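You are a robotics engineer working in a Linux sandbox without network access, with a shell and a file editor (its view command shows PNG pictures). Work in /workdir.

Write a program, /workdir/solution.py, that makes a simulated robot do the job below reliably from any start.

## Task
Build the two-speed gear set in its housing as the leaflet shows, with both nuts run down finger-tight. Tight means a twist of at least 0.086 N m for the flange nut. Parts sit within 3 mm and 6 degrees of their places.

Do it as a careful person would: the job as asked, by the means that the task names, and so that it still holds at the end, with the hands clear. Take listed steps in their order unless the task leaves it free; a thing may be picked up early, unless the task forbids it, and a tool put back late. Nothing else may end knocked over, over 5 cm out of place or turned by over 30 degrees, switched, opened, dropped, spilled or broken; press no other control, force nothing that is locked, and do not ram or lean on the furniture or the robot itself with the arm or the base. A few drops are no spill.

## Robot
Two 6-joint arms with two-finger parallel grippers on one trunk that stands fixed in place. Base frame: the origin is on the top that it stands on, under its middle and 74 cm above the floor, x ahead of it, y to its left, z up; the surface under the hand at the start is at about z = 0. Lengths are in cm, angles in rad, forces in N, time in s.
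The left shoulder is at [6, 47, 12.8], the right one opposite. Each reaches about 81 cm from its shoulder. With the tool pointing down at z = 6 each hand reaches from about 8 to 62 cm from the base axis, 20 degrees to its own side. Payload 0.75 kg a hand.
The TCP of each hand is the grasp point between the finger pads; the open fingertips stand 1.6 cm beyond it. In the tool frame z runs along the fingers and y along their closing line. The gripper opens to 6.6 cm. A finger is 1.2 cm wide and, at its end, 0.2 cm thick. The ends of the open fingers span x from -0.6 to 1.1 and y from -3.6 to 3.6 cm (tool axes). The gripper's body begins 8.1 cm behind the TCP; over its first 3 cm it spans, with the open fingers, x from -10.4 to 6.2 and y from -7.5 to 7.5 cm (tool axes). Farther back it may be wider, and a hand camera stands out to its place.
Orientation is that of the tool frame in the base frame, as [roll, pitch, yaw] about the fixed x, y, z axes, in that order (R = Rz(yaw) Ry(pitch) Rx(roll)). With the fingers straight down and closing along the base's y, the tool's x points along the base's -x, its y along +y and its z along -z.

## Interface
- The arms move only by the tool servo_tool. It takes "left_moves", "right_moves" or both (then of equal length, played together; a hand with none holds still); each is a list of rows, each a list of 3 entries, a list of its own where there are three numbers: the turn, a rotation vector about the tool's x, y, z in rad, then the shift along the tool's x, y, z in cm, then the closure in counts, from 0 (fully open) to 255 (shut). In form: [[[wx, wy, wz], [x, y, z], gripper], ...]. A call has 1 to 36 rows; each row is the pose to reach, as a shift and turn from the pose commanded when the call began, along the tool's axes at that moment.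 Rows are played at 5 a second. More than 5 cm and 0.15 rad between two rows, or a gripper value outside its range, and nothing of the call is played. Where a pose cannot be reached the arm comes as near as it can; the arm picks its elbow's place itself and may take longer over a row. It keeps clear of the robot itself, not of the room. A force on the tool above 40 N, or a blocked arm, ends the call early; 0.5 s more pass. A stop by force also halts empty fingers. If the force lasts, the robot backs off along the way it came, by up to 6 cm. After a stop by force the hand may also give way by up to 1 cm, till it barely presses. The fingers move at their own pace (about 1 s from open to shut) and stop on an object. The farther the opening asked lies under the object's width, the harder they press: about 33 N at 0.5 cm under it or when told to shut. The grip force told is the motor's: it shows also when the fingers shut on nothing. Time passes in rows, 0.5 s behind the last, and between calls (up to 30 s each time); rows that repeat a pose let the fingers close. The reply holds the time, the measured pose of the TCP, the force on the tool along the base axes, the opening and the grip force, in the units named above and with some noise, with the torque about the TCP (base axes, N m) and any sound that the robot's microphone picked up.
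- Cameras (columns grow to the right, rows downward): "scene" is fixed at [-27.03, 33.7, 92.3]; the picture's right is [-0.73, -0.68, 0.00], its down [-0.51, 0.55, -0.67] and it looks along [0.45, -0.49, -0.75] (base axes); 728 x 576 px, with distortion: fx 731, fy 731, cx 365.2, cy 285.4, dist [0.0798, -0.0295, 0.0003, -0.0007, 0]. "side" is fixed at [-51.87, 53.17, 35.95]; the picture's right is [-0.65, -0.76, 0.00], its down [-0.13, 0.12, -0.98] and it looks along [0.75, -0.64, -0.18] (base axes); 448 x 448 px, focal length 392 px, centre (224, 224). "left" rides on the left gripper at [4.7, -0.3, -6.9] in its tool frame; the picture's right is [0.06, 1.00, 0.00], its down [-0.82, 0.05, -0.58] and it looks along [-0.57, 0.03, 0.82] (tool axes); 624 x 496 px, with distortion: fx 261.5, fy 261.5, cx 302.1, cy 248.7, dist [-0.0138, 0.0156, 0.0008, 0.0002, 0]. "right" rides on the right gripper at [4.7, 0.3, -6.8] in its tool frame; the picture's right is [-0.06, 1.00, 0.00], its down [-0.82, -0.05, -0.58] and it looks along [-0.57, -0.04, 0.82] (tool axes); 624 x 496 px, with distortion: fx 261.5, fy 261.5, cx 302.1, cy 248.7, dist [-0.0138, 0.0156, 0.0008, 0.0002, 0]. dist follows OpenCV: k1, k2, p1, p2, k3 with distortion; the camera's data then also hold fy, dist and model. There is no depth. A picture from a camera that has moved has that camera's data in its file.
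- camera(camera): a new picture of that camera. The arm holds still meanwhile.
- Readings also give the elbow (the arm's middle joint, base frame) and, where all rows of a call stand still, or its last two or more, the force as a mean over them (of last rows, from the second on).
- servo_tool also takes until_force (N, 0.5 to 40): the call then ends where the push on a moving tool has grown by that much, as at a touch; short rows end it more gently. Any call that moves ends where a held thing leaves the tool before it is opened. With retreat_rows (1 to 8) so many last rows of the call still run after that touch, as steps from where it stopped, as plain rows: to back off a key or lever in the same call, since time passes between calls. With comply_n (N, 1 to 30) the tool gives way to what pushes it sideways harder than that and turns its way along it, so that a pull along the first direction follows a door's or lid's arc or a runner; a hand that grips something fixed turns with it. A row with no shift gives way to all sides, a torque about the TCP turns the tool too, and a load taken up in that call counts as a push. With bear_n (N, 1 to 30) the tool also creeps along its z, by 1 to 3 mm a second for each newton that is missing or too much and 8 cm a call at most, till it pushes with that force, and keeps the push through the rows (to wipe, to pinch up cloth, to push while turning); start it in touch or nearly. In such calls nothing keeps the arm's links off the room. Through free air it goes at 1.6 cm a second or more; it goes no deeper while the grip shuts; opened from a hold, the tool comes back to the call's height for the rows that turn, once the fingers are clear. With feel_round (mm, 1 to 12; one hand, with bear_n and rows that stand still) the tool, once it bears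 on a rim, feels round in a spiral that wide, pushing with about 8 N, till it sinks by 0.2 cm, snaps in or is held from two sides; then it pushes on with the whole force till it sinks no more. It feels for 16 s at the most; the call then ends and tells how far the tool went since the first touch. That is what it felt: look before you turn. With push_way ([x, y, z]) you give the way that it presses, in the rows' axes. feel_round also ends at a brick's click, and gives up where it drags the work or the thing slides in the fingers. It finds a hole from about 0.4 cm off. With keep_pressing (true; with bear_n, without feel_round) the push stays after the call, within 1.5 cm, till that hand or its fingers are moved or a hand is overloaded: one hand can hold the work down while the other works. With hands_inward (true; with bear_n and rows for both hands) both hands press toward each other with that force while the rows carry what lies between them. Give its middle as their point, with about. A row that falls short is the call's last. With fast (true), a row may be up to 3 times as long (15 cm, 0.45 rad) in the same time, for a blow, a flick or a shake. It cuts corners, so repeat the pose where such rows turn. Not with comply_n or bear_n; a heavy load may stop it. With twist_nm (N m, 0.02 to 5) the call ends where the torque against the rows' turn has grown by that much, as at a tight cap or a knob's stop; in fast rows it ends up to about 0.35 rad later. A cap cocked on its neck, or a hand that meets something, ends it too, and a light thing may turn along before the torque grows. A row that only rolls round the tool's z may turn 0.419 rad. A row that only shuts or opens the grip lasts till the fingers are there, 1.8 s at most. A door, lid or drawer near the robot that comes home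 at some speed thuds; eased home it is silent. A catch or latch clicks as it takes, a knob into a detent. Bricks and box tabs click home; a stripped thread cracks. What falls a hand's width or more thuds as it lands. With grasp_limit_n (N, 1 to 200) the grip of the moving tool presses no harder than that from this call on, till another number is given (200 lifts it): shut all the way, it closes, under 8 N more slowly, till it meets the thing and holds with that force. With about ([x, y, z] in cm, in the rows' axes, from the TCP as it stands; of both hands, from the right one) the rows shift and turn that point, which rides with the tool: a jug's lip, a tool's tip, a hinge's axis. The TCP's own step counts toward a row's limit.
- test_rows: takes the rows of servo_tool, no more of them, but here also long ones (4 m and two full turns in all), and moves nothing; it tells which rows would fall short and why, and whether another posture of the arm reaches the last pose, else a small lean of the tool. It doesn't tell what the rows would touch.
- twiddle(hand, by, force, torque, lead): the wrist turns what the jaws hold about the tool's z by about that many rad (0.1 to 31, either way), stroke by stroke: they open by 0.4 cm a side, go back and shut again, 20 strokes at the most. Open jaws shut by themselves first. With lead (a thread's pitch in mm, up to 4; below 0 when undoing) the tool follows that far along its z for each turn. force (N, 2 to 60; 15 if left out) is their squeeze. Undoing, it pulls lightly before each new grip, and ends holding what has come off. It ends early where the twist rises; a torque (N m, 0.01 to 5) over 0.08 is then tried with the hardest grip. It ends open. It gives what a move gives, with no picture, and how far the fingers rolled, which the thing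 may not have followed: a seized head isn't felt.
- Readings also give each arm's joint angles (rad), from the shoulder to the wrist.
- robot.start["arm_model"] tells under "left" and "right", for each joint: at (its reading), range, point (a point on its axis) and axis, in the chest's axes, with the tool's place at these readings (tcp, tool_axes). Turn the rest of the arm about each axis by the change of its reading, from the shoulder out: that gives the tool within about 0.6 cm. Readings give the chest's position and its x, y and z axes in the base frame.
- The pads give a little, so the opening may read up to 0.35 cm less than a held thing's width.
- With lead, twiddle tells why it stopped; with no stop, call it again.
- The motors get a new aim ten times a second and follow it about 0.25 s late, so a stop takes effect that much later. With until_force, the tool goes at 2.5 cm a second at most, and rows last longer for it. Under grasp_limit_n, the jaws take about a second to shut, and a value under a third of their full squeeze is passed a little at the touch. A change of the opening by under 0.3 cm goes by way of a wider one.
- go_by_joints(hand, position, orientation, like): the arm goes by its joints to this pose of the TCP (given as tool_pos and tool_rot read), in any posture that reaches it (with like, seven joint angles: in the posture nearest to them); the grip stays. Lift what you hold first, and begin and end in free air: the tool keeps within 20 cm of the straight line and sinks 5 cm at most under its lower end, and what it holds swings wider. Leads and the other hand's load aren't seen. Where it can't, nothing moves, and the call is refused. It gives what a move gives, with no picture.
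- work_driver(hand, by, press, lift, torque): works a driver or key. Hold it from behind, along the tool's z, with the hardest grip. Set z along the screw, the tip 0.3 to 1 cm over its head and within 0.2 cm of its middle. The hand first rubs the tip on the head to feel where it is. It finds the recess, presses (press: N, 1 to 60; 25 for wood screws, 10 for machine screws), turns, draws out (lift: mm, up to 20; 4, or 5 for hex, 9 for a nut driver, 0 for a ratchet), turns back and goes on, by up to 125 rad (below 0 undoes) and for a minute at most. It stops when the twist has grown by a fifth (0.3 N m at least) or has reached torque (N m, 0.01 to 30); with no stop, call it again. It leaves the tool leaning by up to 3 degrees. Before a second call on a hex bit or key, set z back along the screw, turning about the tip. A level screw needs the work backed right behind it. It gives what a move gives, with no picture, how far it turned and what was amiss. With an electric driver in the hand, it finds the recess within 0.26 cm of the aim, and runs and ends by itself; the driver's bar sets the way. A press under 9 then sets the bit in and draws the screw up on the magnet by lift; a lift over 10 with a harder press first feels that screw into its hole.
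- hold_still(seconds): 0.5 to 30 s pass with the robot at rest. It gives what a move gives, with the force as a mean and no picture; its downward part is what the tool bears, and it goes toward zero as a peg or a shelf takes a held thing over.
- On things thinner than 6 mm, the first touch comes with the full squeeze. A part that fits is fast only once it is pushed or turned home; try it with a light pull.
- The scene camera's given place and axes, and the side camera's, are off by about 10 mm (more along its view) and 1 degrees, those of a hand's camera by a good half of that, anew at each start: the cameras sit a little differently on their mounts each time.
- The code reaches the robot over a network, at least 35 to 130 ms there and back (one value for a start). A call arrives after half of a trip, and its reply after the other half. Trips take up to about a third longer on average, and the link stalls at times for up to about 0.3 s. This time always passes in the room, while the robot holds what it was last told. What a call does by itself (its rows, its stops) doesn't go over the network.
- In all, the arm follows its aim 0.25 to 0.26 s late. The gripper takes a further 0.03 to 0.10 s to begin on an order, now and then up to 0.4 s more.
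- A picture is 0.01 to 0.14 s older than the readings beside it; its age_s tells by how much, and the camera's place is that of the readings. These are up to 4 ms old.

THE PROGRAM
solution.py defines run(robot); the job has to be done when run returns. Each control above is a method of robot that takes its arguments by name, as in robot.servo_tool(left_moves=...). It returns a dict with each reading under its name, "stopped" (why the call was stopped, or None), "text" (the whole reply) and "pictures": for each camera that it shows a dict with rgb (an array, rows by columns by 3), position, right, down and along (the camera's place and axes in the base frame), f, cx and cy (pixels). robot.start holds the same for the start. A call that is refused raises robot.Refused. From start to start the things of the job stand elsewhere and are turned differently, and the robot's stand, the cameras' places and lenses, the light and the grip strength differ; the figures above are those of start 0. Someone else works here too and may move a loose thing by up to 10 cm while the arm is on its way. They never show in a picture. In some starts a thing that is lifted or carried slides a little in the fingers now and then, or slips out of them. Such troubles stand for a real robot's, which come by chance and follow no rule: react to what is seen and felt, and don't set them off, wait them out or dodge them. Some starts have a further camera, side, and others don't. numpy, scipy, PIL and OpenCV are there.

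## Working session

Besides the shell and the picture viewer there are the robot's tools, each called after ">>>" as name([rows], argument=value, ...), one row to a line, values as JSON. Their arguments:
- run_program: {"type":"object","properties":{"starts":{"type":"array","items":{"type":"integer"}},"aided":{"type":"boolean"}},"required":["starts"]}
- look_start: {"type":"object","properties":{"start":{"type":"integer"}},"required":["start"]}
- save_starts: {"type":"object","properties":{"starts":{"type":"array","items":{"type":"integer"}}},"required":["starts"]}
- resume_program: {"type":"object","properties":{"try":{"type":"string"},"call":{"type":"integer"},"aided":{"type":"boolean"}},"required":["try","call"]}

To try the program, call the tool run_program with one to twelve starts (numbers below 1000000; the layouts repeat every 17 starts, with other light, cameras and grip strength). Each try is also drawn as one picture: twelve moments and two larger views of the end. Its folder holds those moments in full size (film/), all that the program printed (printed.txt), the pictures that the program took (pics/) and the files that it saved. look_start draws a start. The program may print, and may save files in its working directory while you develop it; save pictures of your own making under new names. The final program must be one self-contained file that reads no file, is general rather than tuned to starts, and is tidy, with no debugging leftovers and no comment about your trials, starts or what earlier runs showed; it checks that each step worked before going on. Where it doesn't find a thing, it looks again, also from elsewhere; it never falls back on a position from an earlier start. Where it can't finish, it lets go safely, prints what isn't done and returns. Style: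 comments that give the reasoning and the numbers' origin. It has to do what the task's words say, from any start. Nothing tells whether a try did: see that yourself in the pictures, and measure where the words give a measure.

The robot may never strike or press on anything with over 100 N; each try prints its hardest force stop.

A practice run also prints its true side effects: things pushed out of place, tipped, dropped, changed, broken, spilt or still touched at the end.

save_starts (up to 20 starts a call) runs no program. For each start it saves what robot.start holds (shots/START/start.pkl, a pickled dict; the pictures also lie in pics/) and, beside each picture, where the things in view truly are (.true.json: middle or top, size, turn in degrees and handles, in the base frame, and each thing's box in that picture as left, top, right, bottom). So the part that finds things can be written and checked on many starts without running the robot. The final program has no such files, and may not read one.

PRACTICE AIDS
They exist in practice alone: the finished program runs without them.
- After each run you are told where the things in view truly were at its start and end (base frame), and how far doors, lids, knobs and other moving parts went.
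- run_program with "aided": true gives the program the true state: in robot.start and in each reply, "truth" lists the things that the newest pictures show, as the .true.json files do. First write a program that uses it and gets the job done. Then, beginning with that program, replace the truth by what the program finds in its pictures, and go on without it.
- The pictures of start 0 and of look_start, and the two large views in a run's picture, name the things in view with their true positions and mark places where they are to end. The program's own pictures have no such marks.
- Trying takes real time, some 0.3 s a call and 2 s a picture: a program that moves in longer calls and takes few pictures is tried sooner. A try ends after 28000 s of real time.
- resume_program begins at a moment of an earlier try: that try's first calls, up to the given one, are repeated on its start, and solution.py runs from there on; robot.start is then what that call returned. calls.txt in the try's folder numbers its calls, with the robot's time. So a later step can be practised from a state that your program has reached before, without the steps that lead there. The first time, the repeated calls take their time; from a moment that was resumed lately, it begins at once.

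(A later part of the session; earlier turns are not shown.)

View /workdir/v/a.png

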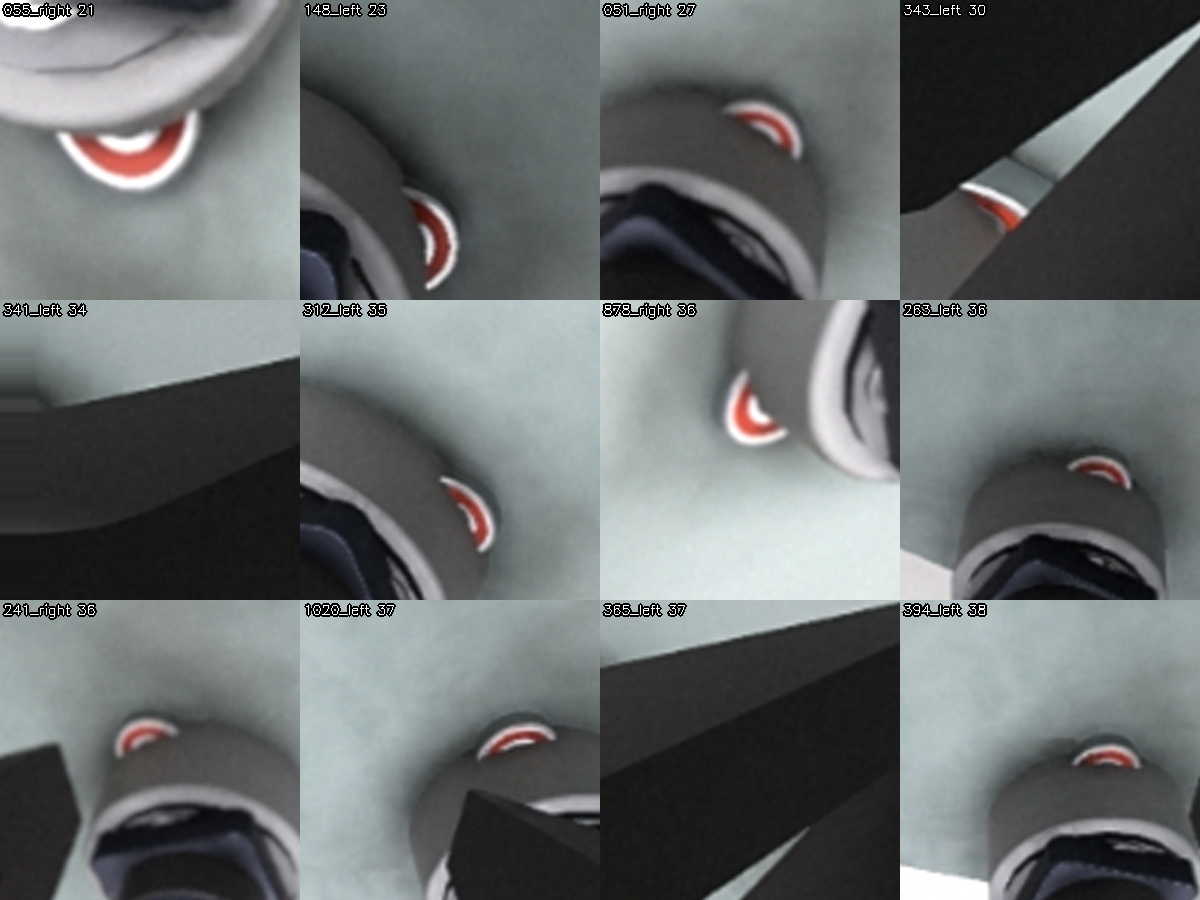

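```bash
cd /workdir && ls && cat dev/show.py && wc -l src/*.py
```

```text
build.py
dev
lg
mont.py
pics
runs
shots
sm
solution.py
src
src_025
src_026
src_029
src_031
src_032
src_034
src_036
src_037
src_039
src_049
start0
t.py
t2.py
t3.py
t4.py
t5.py
t6.py
v
x.py
# show.py run k crop id id ... : the last fits of each picture
import sys; sys.path.insert(0,'/workdir/dev')
exec(open('/workdir/dev/lib.py').read())
R=Run(sys.argv[1]); k=float(sys.argv[2]); crop=eval(sys.argv[3]); ims=[]
for a in sys.argv[4:]:
    raw=a.endswith('r'); a=a.rstrip('r')
    n=min(R.pics,key=lambda p:abs(int(p.split('_')[0])-int(a)-.1))
    F=[e for e in R.of('fit') if e['view']==n]; best={}
    for e in F:
        key=(e['shape'],tuple(np.round(e['fit'][0][:2,3]/3)))
        if key not in best or e['fit'][1]>best[key]['fit'][1]: best[key]=e
    im=cv2.imread(f'{R.dir}/im/{n}.png'); im=cv2.LUT(im,(255*(np.arange(256)/255)**float(os.environ.get('G',1))).astype('u1')); im=cv2.resize(im,None,fx=k,fy=k,interpolation=cv2.INTER_CUBIC)
    for e,col in zip([] if raw else best.values(),itertools.cycle([(0,255,0),(255,0,255),(0,255,255),(0,0,255)])):
        v=R.view(dict(e,covers=e['covers'] if e['shape']=='HOUSING' else e['covers'][:6])); M=e['fit'][0]
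        if not e['shape']: continue
        P,W=v.edges(globals()[e['shape']],M)
        for p in v.pixels(carry(M,P)): cv2.circle(im,tuple(np.rint(((p+.5)*k-.5)*16).astype(int)),14,col,-1,cv2.LINE_AA,4)
    if crop:
        x0,y0,x1,y1=(int(c*k) for c in crop); im=im[y0:y1,x0:x1].copy()
    cv2.putText(im,n,(3,14),0,.45,(0,0,0),3); cv2.putText(im,n,(3,14),0,.45,(255,255,255),1); ims.append(im)
mont(ims,min(len(ims),int(os.environ.get('C',2))),'/workdir/v/a.png')
   117 src/a_geom.py
   142 src/b_shape.py
   284 src/c_parts.py
   252 src/d_view.py
   318 src/e_arm.py
   526 src/f_bench.py
   721 src/g_job.py
  2360 total
```

```bash
cd /workdir && cat src/g_job.py
```

```text
# ---------------------------------------------------------------------------
# The job
# ---------------------------------------------------------------------------

# at: the axis in the housing; top: the height at which the part's foot first meets something;
# seat: the height at which its foot ends. The order is the leaflet's; the heights are those of the
# pockets and the parts, added up.
Step = namedtuple("Step", "shape at top seat")
STEPS = [
    Step(BEARING, INPUT, DECK, 1.9),
    Step(BEARING, OUTPUT, DECK, 1.9),
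    Step(INPUT_SHAFT, INPUT, 2.9, 2.0),
    Step(OUTPUT_SHAFT, OUTPUT, 2.9, 2.0),
    Step(SMALL_DRIVE, INPUT, SHAFT_TOP, 3.5),
    Step(LARGE_DRIVEN, OUTPUT, SHAFT_TOP, 3.5),
    Step(SLEEVE, INPUT, SHAFT_TOP, 4.9),
    Step(COLLAR, OUTPUT, SHAFT_TOP, 4.9),
    Step(FORK, RAIL_AT, BOSS_TOP, BOSS_TOP),
    Step(RAIL, RAIL_AT, BOSS_TOP + FORK.height, 3.4),
    Step(LARGE_DRIVE, INPUT, SHAFT_TOP, 6.9),
    Step(SMALL_DRIVEN, OUTPUT, SHAFT_TOP, 6.9),
    Step(PLATE, (0, 0), STUD_TOP, PILLAR_TOP),
    Step(BEARING, INPUT, SHAFT_TOP, 9.0),
    Step(BEARING, OUTPUT, SHAFT_TOP, 9.0),
    Step(NUT, STUDS[0], STUD_TOP, PLATE_TOP),
    Step(NUT, STUDS[1], STUD_TOP, PLATE_TOP),
]
# A stroke on a nut is five of its six flats, as much as the wrist has; the lead is in cm a turn.
STROKE, LEAD = 5 * PI / 3, 0.15
# The task asks for 0.086 N m; half as much again covers the scatter of the wrist's friction.
TIGHT = 0.13
# So far back from its seat, the fork's prongs are half a centimetre clear of the collar.
UNHOOKED = 2.2

# grasp: the tool in the part's frame; opening: of the fingers as they come down;
# goal: the part's pose at the end.
Move = namedtuple("Move", "cost arm thing grasp opening goal")


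def foot_height(shape, pose):
    """The highest point of a part's foot; a degree of tilt is put down to the measuring."""
    foot = shape.corners[shape.corners[:, 2] < 0.15] * [1, 1, 0]
    return max((carry(pose, foot)[:, 2] - 0.02 * norm(foot, axis=1)).max(), pose[2, 3])


def grasps(shape, pitch):
    """The tool in the part's frame, for each heading."""
    # Slanted fingers grip higher by as much as a corner of their tips dips.
    height = shape.grip_height + min(max(0.64 * pitch, -0.36 * pitch), 0.2)
    # On a lying part the tips reach past its axis, as far as the table lets them, or it pops out.
    past = np.clip(shape.width / 2 - 0.1 - 0.63 * abs(np.cos(pitch)), 0, 0.5)
    past *= np.sign(pitch) * (abs(pitch) > 0.7)
    return (about(Z, shape.headings) @ hand_pose((past, 0, height), 0.0, pitch)
            @ shift(-TIP_X * (shape is not NUT), 0, -TIP_Z))


def upturned(thing):
    """Whether it is the plate, lying on its top. It is too long to be rolled over on the table."""
    return thing.shape is PLATE and tilt_of(thing.pose) > PI / 2


class Job(Bench):
    """troubles: how often each step has failed; shunned: hand poses at which this step failed."""

    def __init__(self, robot):
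        super().__init__(robot)
        self.troubles = dict.fromkeys(STEPS, 0)
        self.shunned = []

    # -- choosing an arm and a grasp --

    def strain(self, arm, tools, thing, opening):
        """How ill each tool pose suits the arm: under 1 is easy, 100 or more cannot be.

        It grows near a joint's limit, with the hand's slant, and close to anything but thing.
        """
        hand = hand_points(opening)
        points, joints = carry(tools, hand), arm.joints_for(tools)
        margin = np.minimum(arm.margin(tools), arm.margin(shift(z=1.5) @ tools))
        slant = np.arccos(np.clip(-tools[:, 2, 2], -1, 1))
        # The hand has to stay over the table, by a tenth of the way back from its tips.
        # A part that is measured under zero shows that the arm's heights are off there.
        table = min(thing.pose[2, 3], 0) if thing else 0
        within = (margin >= 0) & ((points[..., 2] + 0.1 * hand[:, 2]).min(1) > table)
        cost = (100 * ~within + 3 * np.maximum(0.3 - margin, 0) + 0.04 * joints[:, 5] ** 2
                + slant + 2 * slant ** 2)
        # Close to the trunk, an arm that reaches over to the other side may brush it.
        cost += 4 * ((tools[:, 0, 3] < 12) & (tools[:, 1, 3] * SHOULDERS[arm.side][1] < 0))
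        for pose in self.shunned:
            same_place = norm(tools[:, :2, 3] - pose[:2, 3], axis=1) < 3
            cost += same_place & (tools[:, :3, 0] @ pose[:3, 0] > 0.9)
        if within.any():
            points = points[within]
            room = self.room(points, thing, points[..., 2].min() + 0.3)
            body = points[:, hand[:, 2] < -6]
            in_bins = np.minimum(body[..., 0] - self.bins, 8.5 - body[..., 2]).max(1, initial=0)
            cost[within] += 100 * (room < 0.05) + 0.4 / np.maximum(room, 0.05) + 2 * in_bins
            # The robot refuses aims within 0.5 cm of its trunk, wherever the hand truly is.
            aimed = carry(links(arm.side, arm.aim_for(joints[within]))[-1], hand)
            for post in self.trunk:
                gaps = post.shape.slabs[0].distance(carry(inv(post.pose), aimed)).min(1)
                cost[within] += 10 * np.maximum(1.3 - gaps, 0)
        return cost

    def best_opening(self, arm, thing, grips):
        """The strain of each grip where the part lies, with the opening that suits the place."""
        options = []
        # 0.8 cm a side is more than the hand lands off. Between things less may have to do,
        # while wide open fingers can pass on both sides of a round obstacle.
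        for gap, handicap in (1.6, 0), (0.7, 2), (3, 1):
            opening = min(thing.shape.width + gap, FULL_OPEN)
            strain = handicap + self.strain(arm, thing.pose @ grips, thing, opening)
            options.append((strain, opening))
            if strain.min() < 5:
                break
        return min(options, key=lambda option: option[0].min())

    def best_move(self, thing, goal, top, any_yaw=False):
        """The arm and the grasp that best suit both the part's place and its goal.

        top: the height from which the part is lowered; any_yaw: it may end turned any way.
        """
        shape, moves = thing.shape, []
        # The heading may change on the way by any turn that leaves the part looking the same.
        count = len(shape.headings)
        turns = np.arange(count) - np.arange(count)[:, None]
        barred = (turns * shape.fold % count != 0) & (not any_yaw)
        pitches = [0, 0.15, -0.15, 0.3, -0.3, 0.45, -0.45, 0.6, 0.78]
        if max(tilt_of(thing.pose), tilt_of(goal)) > 0.6:
            pitches += [0.92, 1.05, PI / 2, -PI / 2, 2.5]  # to set a fallen part up again
        if shape is NUT and top == STUD_TOP:
            # The wrist is to turn it, so it is taken from straight above and by its flats.
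            pitches, barred[1::2] = [0], True
        for pitch, arm in itertools.product(pitches, self.arms):
            at_best = abs(pitch) + 2 * pitch ** 2 + 0.2
            if tilt_of(goal) < 0.1 and any(move.cost < at_best for move in moves):
                break
            grips = grasps(shape, pitch)
            if upturned(thing):
                grips = shape.rests[1] @ grips
            pick, opening = self.best_opening(arm, thing, grips)
            place = self.strain(arm, goal @ grips, thing, shape.width + 0.5)
            place += 100 * (arm.margin(shift(z=top + 0.5 - goal[2, 3]) @ goal @ grips) < 0)
            cost = pick[:, None] + place + 1000 * barred
            i, j = np.unravel_index(cost.argmin(), cost.shape)
            moves.append(Move(cost[i, j], arm, thing, grips[i], opening,
                              goal @ about(Z, turns[i, j] * 2 * PI / count)))
        return min(moves, key=lambda move: move.cost)

    # -- picking up --

    def sort_rack(self):
        """Tell the rods in the rack apart: the input shaft is dark, and the rail is thin."""
        def lightness(hole):
            return np.median(view.tints(carry(hole, np.outer(np.linspace(3, 7, 20), UP)))[:, 0])

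        def thinness(hole):
            rail, shaft = (view.fit(rod, hole @ shift(z=feet[rod]), doubt(0.03, 0.03, 0.01, 0.01))
                           for rod in (RAIL, OUTPUT_SHAFT))
            return rail.share - shaft.share

        # The shafts rest on their shoulders, the rail on the bottom of its hole.
        rack, feet = self.rack, dict(zip(RODS, (0.9, 0.9, 0.4)))
        arm = self.arms[int(rack.pose[1, 3] < 0)]
        heading = wrap(yaw_of(rack.pose), PI)
        point = carry(rack.pose, 4 * UP)
        arm.opening = FULL_OPEN
        self.travel(arm, arm.leaned(hand_pose(point, heading, 0.45) @ shift(-2, 0, -13), point))
        view = arm.look(self.things)
        rack.pose = view.hunt(RACK, rack.pose, doubt(0.5, 0.2, 0.01, 0.03), 3, 16).pose
        holes = sorted((rack.pose @ shift(y=y) for y in (-5, 0, 5)), key=lightness)
        holes[1:] = sorted(holes[1:], key=thinness)
        for shape, hole in zip(RODS, holes):
            self.loose.append(Thing(shape, hole @ shift(z=feet[shape]), rack))

    def examine(self, arm, thing, reach):
        """Measure a loose part from close by, and tell whether it is still there.

        Someone may have moved it, so it is sought within reach of where it was.
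        """
        view, shape, fits = arm.look(self.things), thing.shape, []
        if thing.rack:
            rack = thing.rack
            fit = view.hunt(RACK, rack.pose, doubt(0.2, 0.2, 0.01, 0.01), 8, 10)
            if fit.share > 0.6:
                for other in [other for other in self.loose if other.rack] + [rack]:
                    other.pose = fit.pose @ inv(rack.pose) @ other.pose
            fits = [view.hunt(shape, thing.pose, doubt(0.1, 0.03, 0.01, 0.3, 0.5), 10, 6)]
        elif reach and shape in ON_TABLE:
            view.things.remove(thing)
            plan = Plan(view, thing.pose[:3, 3], reach + shape.radius, shape.face, 0.125)
            fits = [fit for fit in self.candidates(arm, view, shape, plan)
                    if self.room(fit.pose[None, :3, 3], thing) > 0.5]
            thing.stray &= not fits
        if not fits and thing.stray:
            view.single_out(shape, arm.table_tint)
            fits = [fit_stray(view, shape, thing.pose, 16)]
        elif not fits:  # close to it, or from a slanted hand, a finger may hide half of the part
            spread = doubt(0.35, 0.08, 0.005, 0.04)
            fit = view.hunt(shape, thing.pose, spread, 3, 20 if reach else 12)
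            fits = [fit] * bool(credit(fit) > 0.55 or not reach)
        dbg("  examine", [(round(float(fit.share), 2), fit.count, between(thing.pose, fit.pose)) for fit in fits])
        if not fits:
            return False
        fit = min(fits, key=lambda fit: apart(fit.pose, thing.pose))
        if fit.share < 0.45 and not (thing.stray and contrast(view, shape, fit.pose) > 0.3):
            return False
        # Of the poses that look alike, keep the one nearest to the old, for the grasp's sake.
        change = yaw_of(inv(thing.pose) @ fit.pose)
        least = wrap(change, 2 * PI / shape.fold) if shape.fold else 0
        thing.pose = fit.pose @ about(Z, least - change)
        return True

    def approach(self, move, tries):
        """Bring the open hand over the part, and tell whether it still lies as planned."""
        arm, thing, planned = move.arm, move.thing, move.thing.pose
        arm.opening = FULL_OPEN
        above = raised(planned @ move.grasp @ shift(-1), 4 + 0.5 * thing.shape.radius)
        self.travel(arm, arm.leaned(above, planned[:3, 3]))
        if not self.examine(arm, thing, 6):
            dbg("GONE")
            self.loose.remove(thing)
            self.lost_at = planned[:2, 3]
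            return False
        moved, turned = norm(between(planned, thing.pose).reshape(2, 3), axis=1)
        before, now = self.strain(arm, [planned, thing.pose] @ move.grasp, thing, move.opening)
        # A pose that is hard to measure must not keep the part from being picked for ever.
        return moved < 1.2 and turned < 0.15 + 0.05 * tries and (now < before + 2 or tries > 3)

    def seize(self, move):
        """Look at the part between the open fingers, line them up with it and shut them."""
        arm, thing, shape = move.arm, move.thing, move.thing.shape
        if not self.examine(arm, thing, 0):
            raise Trouble(f"the {shape.name} is not between the fingers")
        arm.settle(thing.pose @ move.grasp)
        arm.grip(0)
        arm.hold = inv(arm.tool) @ thing.pose
        dbg("  gripped", arm.width, between(inv(move.grasp), arm.hold) * [10, 10, 10, 1e3, 1e3, 1e3])
        arm.hold[1, 3] -= carry(arm.hold, shape.grip_height * UP)[1]  # the pads have centred it
        self.loose = [other for other in self.loose if other is not thing]
        arm.held, arm.grasp = thing, move.grasp
        arm.check_hold()

    def pick(self, move, task):
        """Go down round the part, grip it and lift it."""
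        arm, shape = move.arm, move.thing.shape
        arm.opening = move.opening
        tool = move.thing.pose @ move.grasp
        above = shift(z=shape.height - shape.grip_height + 0.8) @ tool
        if not arm.move(above, tool, pace=2.5, rest=1):
            raise Trouble(f"the hand was stopped on its way down to the {shape.name}")
        self.seize(move)
        if not self.threaded(arm, task):
            self.draw_out(arm, task, RACK.height + 0.4)

    # -- fitting --

    def watch(self, arm):
        """Measure the hand against the housing and the part in it; gives the foot's height."""
        view = self.sight(arm)
        if arm.held.shape is not RAIL:  # once its foot is hidden, too little of it shows
            self.measure_hold(arm, view)
        return foot_height(arm.held.shape, arm.tool @ arm.hold)

    def measure_hold(self, arm, view):
        """See how the part sits in the fingers: near where it should, or else slipped far."""
        shape = arm.held.shape
        # Between the pads a part can slide two ways, and swing about the closing line.
        slides = restate(shift(-TIP_X, 0, 0.4 - TIP_Z) @ arm.hold) * [1, 0, 1, 0, 0.6, 0]
        fits = []
        for size, tries, reach in (0.08, 6, 8), (0.4, 40, 24):
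            spread = doubt(0.04, 0.02, 0.01, 0.5 * size, shape.grip_height)
            spread += size ** 2 * slides @ slides.T
            fits.append(view.hunt(shape, arm.tool @ arm.hold, spread, tries, reach))
            dbg("  held", fits[-1].share, fits[-1].count, between(arm.tool @ arm.hold, fits[-1].pose) * [10, 10, 10, 1e3, 1e3, 1e3], arm.width, truth_off(fits[-1].pose, shape))
            if fits[0].share > 0.72 and tilt_of(inv(arm.tool @ arm.hold) @ fits[0].pose) < 0.03:
                break
        # A wide slip is believed only if it fits better by more than chance gives so many edges.
        near, wide = fits[0], fits[-1]
        fit = wide if (wide.share - near.share) * min(near.count, wide.count) ** 0.5 > 0.8 else near
        if credit(fit) > 0.35 and fit.count >= 40:
            arm.hold = inv(arm.tool) @ fit.pose
< truncated lines 283-436 >
...al @ shift(-0.1, 0, lift)
            self.bring(arm, outside, inside, pace=0.3, touching=True)
            self.watch(arm)
            if apart(arm.tool @ arm.hold, goal) < 0.25:
                return goal
            self.bring(arm, outside, pace=0.5, touching=True)
        raise Trouble("the shift fork does not go into the groove")

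    def regrip(self, arm, pose):
        """Open, wind the wrist back, find the nut on its stud and shut on its flats again."""
        thing, arm.held = arm.held, None
        arm.grip(NUT.width + 1)
        arm.roll(-PI / 3 * round((arm.joints[5] + STROKE / 2) / (PI / 3) - 0.25), 0.4)
        fit = self.sight(arm).hunt(NUT, pose, doubt(0.05, 0.2, 0.02, 0.2), 6, 6)
        dbg("  nut", fit.share, fit.pose[2, 3], between(pose, fit.pose) * [10, 10, 10, 1e3, 1e3, 1e3])
        arm.held, arm.hold = thing, inv(grasps(NUT, 0)[0])
        if credit(fit) > 0.45:
            pose = level(pose, fit.pose[2, 3]) @ about(Z, yaw_of(inv(pose) @ fit.pose))
        flats = pose @ about(Z, np.arange(6) * PI / 3)
        wrist = arm.joints_for(flats @ inv(arm.hold))[:, 5]
        pose = flats[np.where(wrist > LOWEST[5], wrist, np.inf).argmin()]
        arm.settle(pose @ inv(arm.hold))
        arm.grip(0)
        return pose

    def screw(self, arm, goal, task):
        """Run the held nut down, stroke by stroke, till the wrist feels it tight on the plate."""
        if self.threaded(arm, task):
            pose = arm.tool @ arm.hold
            pose = self.regrip(arm, level(goal, pose[2, 3]) @ about(Z, yaw_of(inv(goal) @ pose)))
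        else:
            pose = level(goal, task.top)
            pose = pose @ about(Z, arm.joints_for(pose @ inv(arm.hold))[5] + STROKE / 2)
            self.hover(arm, pose)
            self.bring(arm, shift(z=-0.35) @ pose, pace=0.4, touching=True)
        # Free strokes show the wrist's own friction. The stud takes eight; twice that is allowed.
        # Near the plate they are slow, since a stop takes effect a quarter of a second late.
        idle = []
        for _ in range(16):
            start, low = arm.joints[5], pose[2, 3] < task.seat + 0.25
            if arm.roll(STROKE / 2 - start, 0.15 if low else 0.35, twist_nm=TIGHT):
                idle.append(arm.twist)
            elif arm.holds():
                arm.roll(0.12, 0.03)  # a tight nut keeps up its twist, a rough spot does not
            twist, turned = arm.twist - np.median(idle or 0), arm.joints[5] - start
            dbg("  stroke", turned, "twist", arm.twist, twist, arm.width, truth_near(goal, 3, "nut"))
            if twist > TIGHT and low and arm.holds():
                return goal
            pose = self.regrip(arm, pose @ shift(z=-LEAD * turned / (2 * PI)) @ about(Z, -turned))
            if not arm.holds():
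                pose = self.regrip(arm, pose)
                arm.check_hold()
        raise Trouble("the flange nut does not come tight")

    # -- setting down, and handing over by way of the table --

    def put_down(self, arm, pose):
        """Set the held part on the table, or back into the rack."""
        thing, shape = arm.held, arm.held.shape
        if thing.rack:
            self.insert(arm, pose, Step(shape, None, RACK.height, pose[2, 3]))
        else:
            self.travel(arm, shift(z=1.5) @ pose @ inv(arm.hold))
            self.bring(arm, shift(z=-0.4) @ pose, pace=0.5, touching=True)
        thing.pose, arm.held = level(arm.tool @ arm.hold, pose[2, 3]), None
        thing.stray = tilt_of(pose) > 0.1
        self.loose.append(thing)
        arm.grip(min(shape.width + 1.6, FULL_OPEN))
        arm.move(shift(z=shape.height - shape.grip_height + 1) @ arm.tool, pace=1.5)

    def threaded(self, arm, task):
        """Whether the fingers are on a nut that has begun to go down its stud."""
        pose = arm.tool @ arm.hold
        return (task.shape is NUT and apart(pose, self.goal(task)) < 0.5
                and pose[2, 3] < task.top - 0.2)

    def draw_out(self, arm, task, rise=0.0):
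        """Lift the held part slowly by rise, and at least off whatever it has been put on or in."""
        pose = arm.tool @ arm.hold
        if apart(pose, self.goal(task)) < 1.7:
            rise = max(rise, task.top + 0.8 - pose[2, 3])
            if task.shape is FORK:  # out of the groove first, or the collar comes along
                pose = pose @ shift(UNHOOKED)
                self.bring(arm, pose, pace=0.5, touching=True)
        if rise:
            self.bring(arm, raised(pose, rise), pace=0.7, touching=True)

    def free_spots(self, thing, rests):
        """Poses in which a part can be set on the table those ways, with room for the fingers."""
        spots = np.array([shift(x, y) @ about(Z, yaw) @ rest
                          for x in range(14, 43, 4) for y in range(-32, 33, 4)
                          for rest in rests for yaw in range(6)])
        corners = carry(spots, thing.shape.corners[::5])
        # Behind x = 44 the leaflet would be in the hand's way.
        spots = spots[(self.room(corners, thing) > 2.3) & (corners[..., 0].max(1) < 44)]
        return np.random.default_rng(0).permutation(spots)[:60]

    def best_relay(self, thing, goal, top):
        """The best move to a spot on the table, and the cost of going on from there to goal."""
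        shape, place, relays = thing.shape, thing.pose, [(np.inf, None, np.inf)]
        rests = shape.rests[:1] + [rest for rest in shape.rests[1:]
                                   if 0 < tilt_of(rest) < tilt_of(place) + 0.6]
        if shape is NUT and tilt_of(place) > 1.6:
            # So near the table a hand turns by 1.6 rad at most; from there the nut falls upright.
            rests[0] = resting(shape, about(Y, 0.25))
        for spot in self.free_spots(thing, rests):
            first = self.best_move(thing, spot, spot[2, 3] + 1)
            if first.cost < 100:
                thing.pose = first.goal
                # Where one relay is not enough, it is a gain to get the part more upright,
                # or to where a slanted hand can take it next.
                slanted = first.goal @ grasps(shape, 0.59 * tilt_of(spot))
                hardship = self.strain(first.arm, slanted, thing, first.opening).min(initial=9)
                onward = min(self.best_move(thing, goal, top, True).cost,
                             60 + 10 * tilt_of(spot) + hardship)
                thing.pose = place
                cost = 0.5 * first.cost + onward + 0.01 * apart(place, spot)
                relays.append((cost, first, onward))
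                if sum(onward < 2 for _, _, onward in relays) > 5:
                    break
        return min(relays, key=lambda relay: relay[0])[1:]

    def best_way(self, thing, task):
        """The best move to the seat; a lying part with like ends may go either end up."""
        shape, ways = thing.shape, []
        poses = [thing.pose]
        if shape in GEARS + (BEARING, SLEEVE, COLLAR, RAIL) and tilt_of(thing.pose) > 1.2:
            poses.append(thing.pose @ shift(z=shape.height) @ about(X, PI))
        for pose in poses:
            thing.pose = pose
            move = self.best_move(thing, self.goal(task), task.top, shape in (INPUT_SHAFT, NUT))
            ways.append((move, pose))
        move, thing.pose = min(ways, key=lambda way: way[0].cost)
        return move

    def best_meeting(self, thing):
        """The move that holds the plate on end in the air, and the other hand's move to take it."""
        plans = []
        # In front of the housing, the plate's top faces the second hand. That one grips 2.2 cm
        # higher than the first, which is more than a slanted finger is wide.
        for yaw, end, taker in itertools.product((-0.5, 0.5), (-1, 1), self.arms):
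            facing = yaw + np.sign(SHOULDERS[taker.side][1]) * end * PI / 2
            meeting = shift(14, 0, 22) @ about(Z, facing) @ about(Y, end * PI / 2)
            give = self.best_move(thing, meeting, meeting[2, 3])
            grips = shift(-2.2 * end) @ grasps(PLATE, 0.78)
            strain = self.strain(taker, meeting @ grips, thing, FULL_OPEN)
            take = Move(strain.min(), taker, thing, grips[strain.argmin()], FULL_OPEN, None)
            plans.append((give.cost + take.cost + 100 * (give.arm is taker), give, take))
        cost, give, take = min(plans, key=lambda plan: plan[0])
        if cost >= 100:
            raise Trouble("no hand can take the bearing plate, which lies upside down")
        return give, take

    def turn_over(self, thing, task, tries):
        """Pass the upturned plate from hand to hand, and set it on the table the right way up."""
        give, take = self.best_meeting(thing)
        giver, taker = give.arm, take.arm
        if not self.approach(give, tries):
            return
        self.pick(give, task)
        self.travel(giver, give.goal @ inv(giver.hold))
        giver.check_hold()
        thing.pose, taker.opening = giver.tool @ giver.hold, FULL_OPEN
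        self.fly(taker, thing.pose @ shift(z=6) @ take.grasp, 1)
        for gap in shift(z=2), shift():
            if not (self.examine(taker, thing, 0)
                    and taker.move(thing.pose @ gap @ take.grasp, pace=1.5, rest=1)):
                raise Trouble("the second hand does not get to the bearing plate")
        self.seize(take)
        giver.held = None
        giver.grip(FULL_OPEN)
        giver.move(giver.tool @ shift(z=-6), pace=1.5)
        self.put_down(taker, self.spot_for_held(taker))

    def fetch(self, task):
        """Pick up a part for the step; one that has fallen goes first, for it may be in the way."""
        for tries in range(8):
            if self.missing([task.shape]):
                self.search(task.shape)
            things = [thing for thing in self.loose if thing.shape is task.shape]
            things = [thing for thing in things if thing.stray] or things
            if upturned(things[0]):
                dbg("TURN")
                self.turn_over(things[0], task, tries)
                continue
            move = min((self.best_way(thing, task) for thing in things), key=lambda move: move.cost)
            # Setting it down on the way is worth it only in place of an awkward grasp.
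            if move.cost > 3:
                relay, onward = self.best_relay(move.thing, self.goal(task), task.top)
                if onward < move.cost - 2:
                    dbg("RELAY", move.cost, relay.cost, onward, relay.arm.side, relay.goal[:2, 3], tilt_of(relay.goal), tilt_of(relay.grasp @ DOWN))
                    if self.approach(relay, tries):
                        self.pick(relay, task)
                        relay.thing.rack = None
                        self.put_down(relay.arm, relay.goal)
                    continue
            if move.cost >= 100:
                break
            dbg("STEP", task.shape.name, move.arm.side, move.cost, "pitch", tilt_of(move.grasp @ DOWN), "place", np.degrees(yaw_of(move.goal @ move.grasp @ DOWN)))
            if self.approach(move, tries):
                self.pick(move, task)
                return move
        raise Trouble(f"no hand can bring the {task.shape.name} to its place")

    def spot_for_held(self, arm):
        """Its hole in the rack or a proper rest; failing those, it is set down as it hangs."""
        thing, shape = arm.held, arm.held.shape
        proper = (thing.pose @ about(Z, shape.headings) if thing.rack
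                  else self.free_spots(thing, shape.rests[:2]))
        for spots in proper, self.free_spots(thing, [resting(shape, DOWN @ arm.hold)]):
            strain = self.strain(arm, spots @ inv(arm.hold), None, arm.width + 1.6)
            if strain.min() < 100:
                break
            thing.rack = None
        return spots[strain.argmin()]

    # -- the steps --

    def empty_hands(self, task):
        """After trouble: put down what is still held, or note where it was lost."""
        for arm in [arm for arm in self.arms if arm.held]:
            thing, pose = arm.held, arm.tool @ arm.hold
            if arm.holds() and not self.threaded(arm, task):
                self.draw_out(arm, task)
                self.put_down(arm, self.spot_for_held(arm))
                continue
            arm.held = None
            arm.grip(min(thing.shape.width + 1.6, FULL_OPEN))
            # A loss is told late, so the part lies some way back toward where it came from.
            back = thing.pose[:2, 3] - pose[:2, 3]
            self.lost_at = pose[:2, 3] + unit(back) * min(norm(back), 8)
            if thing.rack and norm(back) < 20:  # it may have dropped back into its hole
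                self.loose.append(thing)

    def do(self, task):
        """One step of the leaflet, begun with empty hands."""
        self.empty_hands(task)
        if task.shape is RAIL and self.troubles[task]:  # a failed try may have pushed the fork
            self.inspect(self.working)
        move = self.fetch(task)
        fit_in = {FORK: self.hook, NUT: self.screw}.get(task.shape, self.insert)
        self.release(move.arm, fit_in(move.arm, move.goal, task))
        self.inspect(move.arm)

    def build(self):
        """Go through the leaflet; a step that goes wrong is begun again, six times at most."""
        while len(self.built) < len(STEPS):
            task = STEPS[len(self.built)]
            save(self, len(self.built)) if not self.troubles[task] else 0
            try:
                self.do(task)
                self.shunned = []
            except (Trouble, self.robot.Refused) as trouble:
                dbg("TROUBLE", trouble, truth_near(np.eye(4), 200, task.shape.name))
                self.troubles[task] += 1
                self.shunned.append(self.working.tool)
                if self.troubles[task] > 6:
                    raise
        save(self, 17)

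    def stand_back(self, task):
        """Let go of everything and take both hands well away from the work."""
        for _ in range(3):
            try:
                self.empty_hands(task)
                for arm in sorted(self.arms, key=lambda arm: arm is not self.working):
                    self.fly(arm, self.parking(arm))
                return
            except (Trouble, self.robot.Refused) as trouble:
                print("While standing back:", trouble)
                self.working.grip(FULL_OPEN)


def run(robot):
    """Measure the arms, find the parts, build the gear set and stand back."""
    job = Job(robot)
    try:
        job.calibrate()
        job.survey()
        job.sort_rack()
        job.build()
    except Exception as trouble:  # whatever it was, the hands still have to let go safely
        dbg("GIVEUP", repr(trouble), "" if isinstance(trouble, Trouble) else "EXC " + _tb.format_exc().replace("\n", " "))
        names = [task.shape.name for task in STEPS[len(job.built):]]
        print(f"Stopped: {trouble}. Not fitted: {', '.join(names)}.")
    job.stand_back(STEPS[min(len(job.built), len(STEPS) - 1)])
```

```bash
cd /workdir && sed -n 280,440p src/g_job.py
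```

```text
        fit = wide if (wide.share - near.share) * min(near.count, wide.count) ** 0.5 > 0.8 else near
        if credit(fit) > 0.35 and fit.count >= 40:
            arm.hold = inv(arm.tool) @ fit.pose
        # To make up for more than this, the hand would have to lean into the work.
        if tilt_of(arm.grasp @ arm.hold) > 0.4:
            arm.grasp = inv(arm.hold)
            raise Trouble(f"the {shape.name} has swung in the fingers")

    def felt(self, arm, played):
        """After a move with a part in the fingers: the height that its foot has reached."""
        arm.check_hold()
        if not played:
            raise Trouble(f"the {arm.side} arm was stopped with the {arm.held.shape.name}")
        return (arm.tool @ arm.hold)[2, 3]

    def bring(self, arm, *poses, **how):
        """Move the held part through poses; gives the height that its foot has reached."""
        played = arm.move(*[pose @ inv(arm.hold) for pose in poses], **how)
        dbg("  bring", poses[-1][2, 3], between(poses[-1], arm.tool @ arm.hold) * [10, 10, 10, 1e3, 1e3, 1e3], arm.width)
        return self.felt(arm, played)

    def wiggle(self, arm, pose, twist):
        """Press the held part toward pose, lightly at first, while it circles and turns."""
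        part = np.linspace(0, 1, 24)
        # Three rounds that widen to 0.28 cm and close again; the joints' play takes up half of it.
        ways = 0.28 * np.sin(PI * part ** 0.7) * np.exp(6j * PI * part)
        poses = [shift(way.real, way.imag, 0.35 * (1 - t)) @ about(Z, twist * np.sin(2 * PI * t))
                 for t, way in zip(part, ways)]
        played = arm.follow(pose @ poses @ inv(arm.hold), touching=True)
        dbg("  wiggle", pose[2, 3], between(pose, arm.tool @ arm.hold) * [10, 10, 10, 1e3, 1e3, 1e3], arm.width)
        return self.felt(arm, played)

    def goal(self, task):
        """A part's pose in the gear set, turned to suit the hexagon or the teeth that it meets."""
        goal = self.housing.pose @ shift(*task.at, task.seat)
        if task.shape in GEARS:
            keyed = [thing for thing in self.built if thing.shape.fold == 6][-1]
            yaw, teeth = yaw_of(inv(goal) @ keyed.pose), len(task.shape.headings)
            if task.at == OUTPUT:  # it turns against its drive gear, with a gap facing each tooth
                yaw = (PI - (SMALL[0] + LARGE[0] - teeth) * yaw) / teeth
            return goal @ about(Z, yaw)
        if task.shape is FORK:
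            return goal @ about(Z, np.arctan2(*np.subtract(RAIL_AT, OUTPUT)[::-1]))
        if task.shape is RAIL:  # it passes through both the fork and the boss under it
            goal[:2, 3] = (goal[:2, 3] + self.built[-1].pose[:2, 3]) / 2
        return goal

    def release(self, arm, goal):
        """Let go of the part on its seat, and rise."""
        thing, shape = arm.held, arm.held.shape
        pose = goal @ about(Z, yaw_of(inv(goal) @ arm.tool @ arm.hold))
        arm.grip(shape.width + 0.8, push=0.4)
        arm.held, thing.pose, thing.rack = None, pose, None
        self.built.append(thing)
        above = shift(z=shape.height - shape.grip_height + 1.5) @ arm.tool
        if shape is BEARING:
            # It can wedge as it drops the last millimetres, so the fingertips push it home.
            # Aiming 0.7 cm too deep makes about 8 N.
            arm.move(above, pace=1.5)
            arm.grip(2.2)
            push = carry(pose, (shape.face - 0.7) * UP) - carry(above, [TIP_X, 0, TIP_Z])
            pressing = shift(*push) @ above
            arm.move(shift(z=1.2) @ pressing, pressing, pace=0.7, touching=True, rest=1)
            dbg("  pressed", between(pressing, arm.tool) * [10, 10, 10, 1e3, 1e3, 1e3])
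            arm.move(shift(z=-0.7) @ above, pace=1.5)
            arm.opening = shape.width + 0.8
        arm.move(above, pace=1.5, rest=2)

    def inspect(self, arm):
        """See that the last part is on its seat; if not, it counts as loose or lost again."""
        thing, task = self.built[-1], STEPS[len(self.built) - 1]
        shape, seat = thing.shape, self.goal(task)
        spread = doubt(0.1, 0.2, 0.06 if shape is BEARING else 0.02,
                       0.3 if shape is INPUT_SHAFT else 0.05)
        # First from where the hand is, then from other sides.
        lookouts = self.close_looks(carry(seat, shape.face * UP), 14)
        for arm, lookout in itertools.chain([(arm, None)], lookouts):
            if lookout is not None:
                arm.opening = FULL_OPEN
                self.travel(arm, lookout)
            view = self.sight(arm)
            fit = view.hunt(shape, thing.pose, spread, 10, 6)
            dbg("  seated", fit.share, fit.count, between(seat, fit.pose) * [10, 10, 10, 1e3, 1e3, 1e3], truth_off(fit.pose, shape))
            # A hole has the edges of the rod that should fill it, so the colour must agree too.
            if credit(fit) > 0.42 and has_colour(view, shape, fit.pose, arm.table_tint):
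                break
        else:
            self.lost_at = self.built.pop().pose[:2, 3]
            raise Trouble(f"the {shape.name} is not to be seen on its seat")
        dbg("  TRUTH", truth_near(seat, 3, shape.name))
        # Most parts either drop home or stay a whole ledge too high, which is 0.5 cm or more.
        # A bearing can wedge just short of its seat, and its clear edges allow a closer check.
        allowed = min(0.13 + 0.03 * self.troubles[task], 0.22) if shape is BEARING else 0.5
        if foot_height(shape, fit.pose) > task.seat + allowed or apart(fit.pose, seat) > 0.4:
            thing.pose, thing.stray = fit.pose, True
            self.loose.append(self.built.pop())
            raise Trouble(f"the {shape.name} is not on its seat")
        thing.pose = fit.pose if shape is FORK else seat @ about(Z, yaw_of(inv(seat) @ fit.pose))

    def hover(self, arm, pose):
        """Carry the held part to just over a pose, and measure it there."""
        above, close, gripped = shift(z=1.5) @ pose, shift(z=0.3) @ pose, arm.hold
        self.travel(arm, arm.leaned(above @ inv(arm.hold), above[:3, 3]))
        arm.check_hold()
        self.measure_hold(arm, self.sight(arm, learn=True))
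        self.bring(arm, shift(z=0.5) @ close, close, pace=1.0, rest=1)
        if arm.held.shape is RAIL:
            # The camera looks along the rail, and may take a rim behind it for its foot. The rims
            # have moved on in the second picture, so the smaller of the two slips is believed.
            first, arm.hold = arm.hold, gripped
            self.measure_hold(arm, self.sight(arm))
            arm.hold = min(first, arm.hold, key=lambda hold: apart(hold, gripped))
            self.bring(arm, shift(z=0.5) @ close, close, pace=1.0, rest=1)
        self.watch(arm)

    def insert(self, arm, goal, task):
        """Lower the held part to its seat, working it past whatever holds it up; gives its pose.

        The arm gives like a spring of some 12 N a cm. Aiming at most 0.85 cm beyond the part thus
        keeps the push near 10 N, and a part that stays 0.27 cm over its aim has met something.
        """
        pitch = 2 * PI / task.shape.fold if task.shape in GEARS else 0
        self.hover(arm, level(goal, task.top))
        pose, height, deepest, misses = goal, task.top + 0.3, task.seat - 0.3, 0
        for _ in range(40):
            # The last ledge on which anything can catch is the rim of a pocket, 0.5 cm up.
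            home = task.seat + 0.36 + 0.06 * min(misses, 3)
            aim = max(height - 0.85, deepest)
            height = stuck = self.bring(arm, level(pose, aim), pace=0.4, touching=True)
            if task.seat + 0.15 < height < aim + 0.27:
                continue
            if stuck < home and (stuck := self.watch(arm)) < home:
                return goal
            self.wiggle(arm, level(pose, max(height - 0.5, deepest)), 0.02 + pitch / 8)
            height = self.watch(arm)
            if height < home:
                return goal
            if height > stuck - 0.2:
                misses += 1
                if misses > 10:
                    break
                # Golden sections of a tooth and of a circle never try the same place twice.
                if pitch and height < task.top - 0.8:
                    turns = goal @ about(Z, pitch * np.array([0.382, -0.618]))
                    goal = turns[self.strain(arm, turns @ inv(arm.hold), None, arm.width).argmin()]
                aside = 0.07 * np.sqrt(misses - 1) * np.exp(2.4j * misses)
                height += 0.3
                lifted, pose = level(pose, height), shift(aside.real, aside.imag) @ goal
                self.bring(arm, lifted, level(pose, height), pace=1.0, touching=True)
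        raise Trouble(f"the {task.shape.name} does not go in")

    def hook(self, arm, goal, task):
        """Lay the fork's blade on the rail's boss, and slide its prongs into the groove."""
        # The groove leaves them 0.3 cm of play, so heights are tried in steps of half that.
        for lift in (-0.1, 0.05, -0.25, 0.2):
            self.hover(arm, goal @ shift(UNHOOKED))
            outside, inside = goal @ shift(UNHOOKED, 0, lift), goal @ shift(-0.1, 0, lift)
            self.bring(arm, outside, inside, pace=0.3, touching=True)
            self.watch(arm)
            if apart(arm.tool @ arm.hold, goal) < 0.25:
                return goal
```

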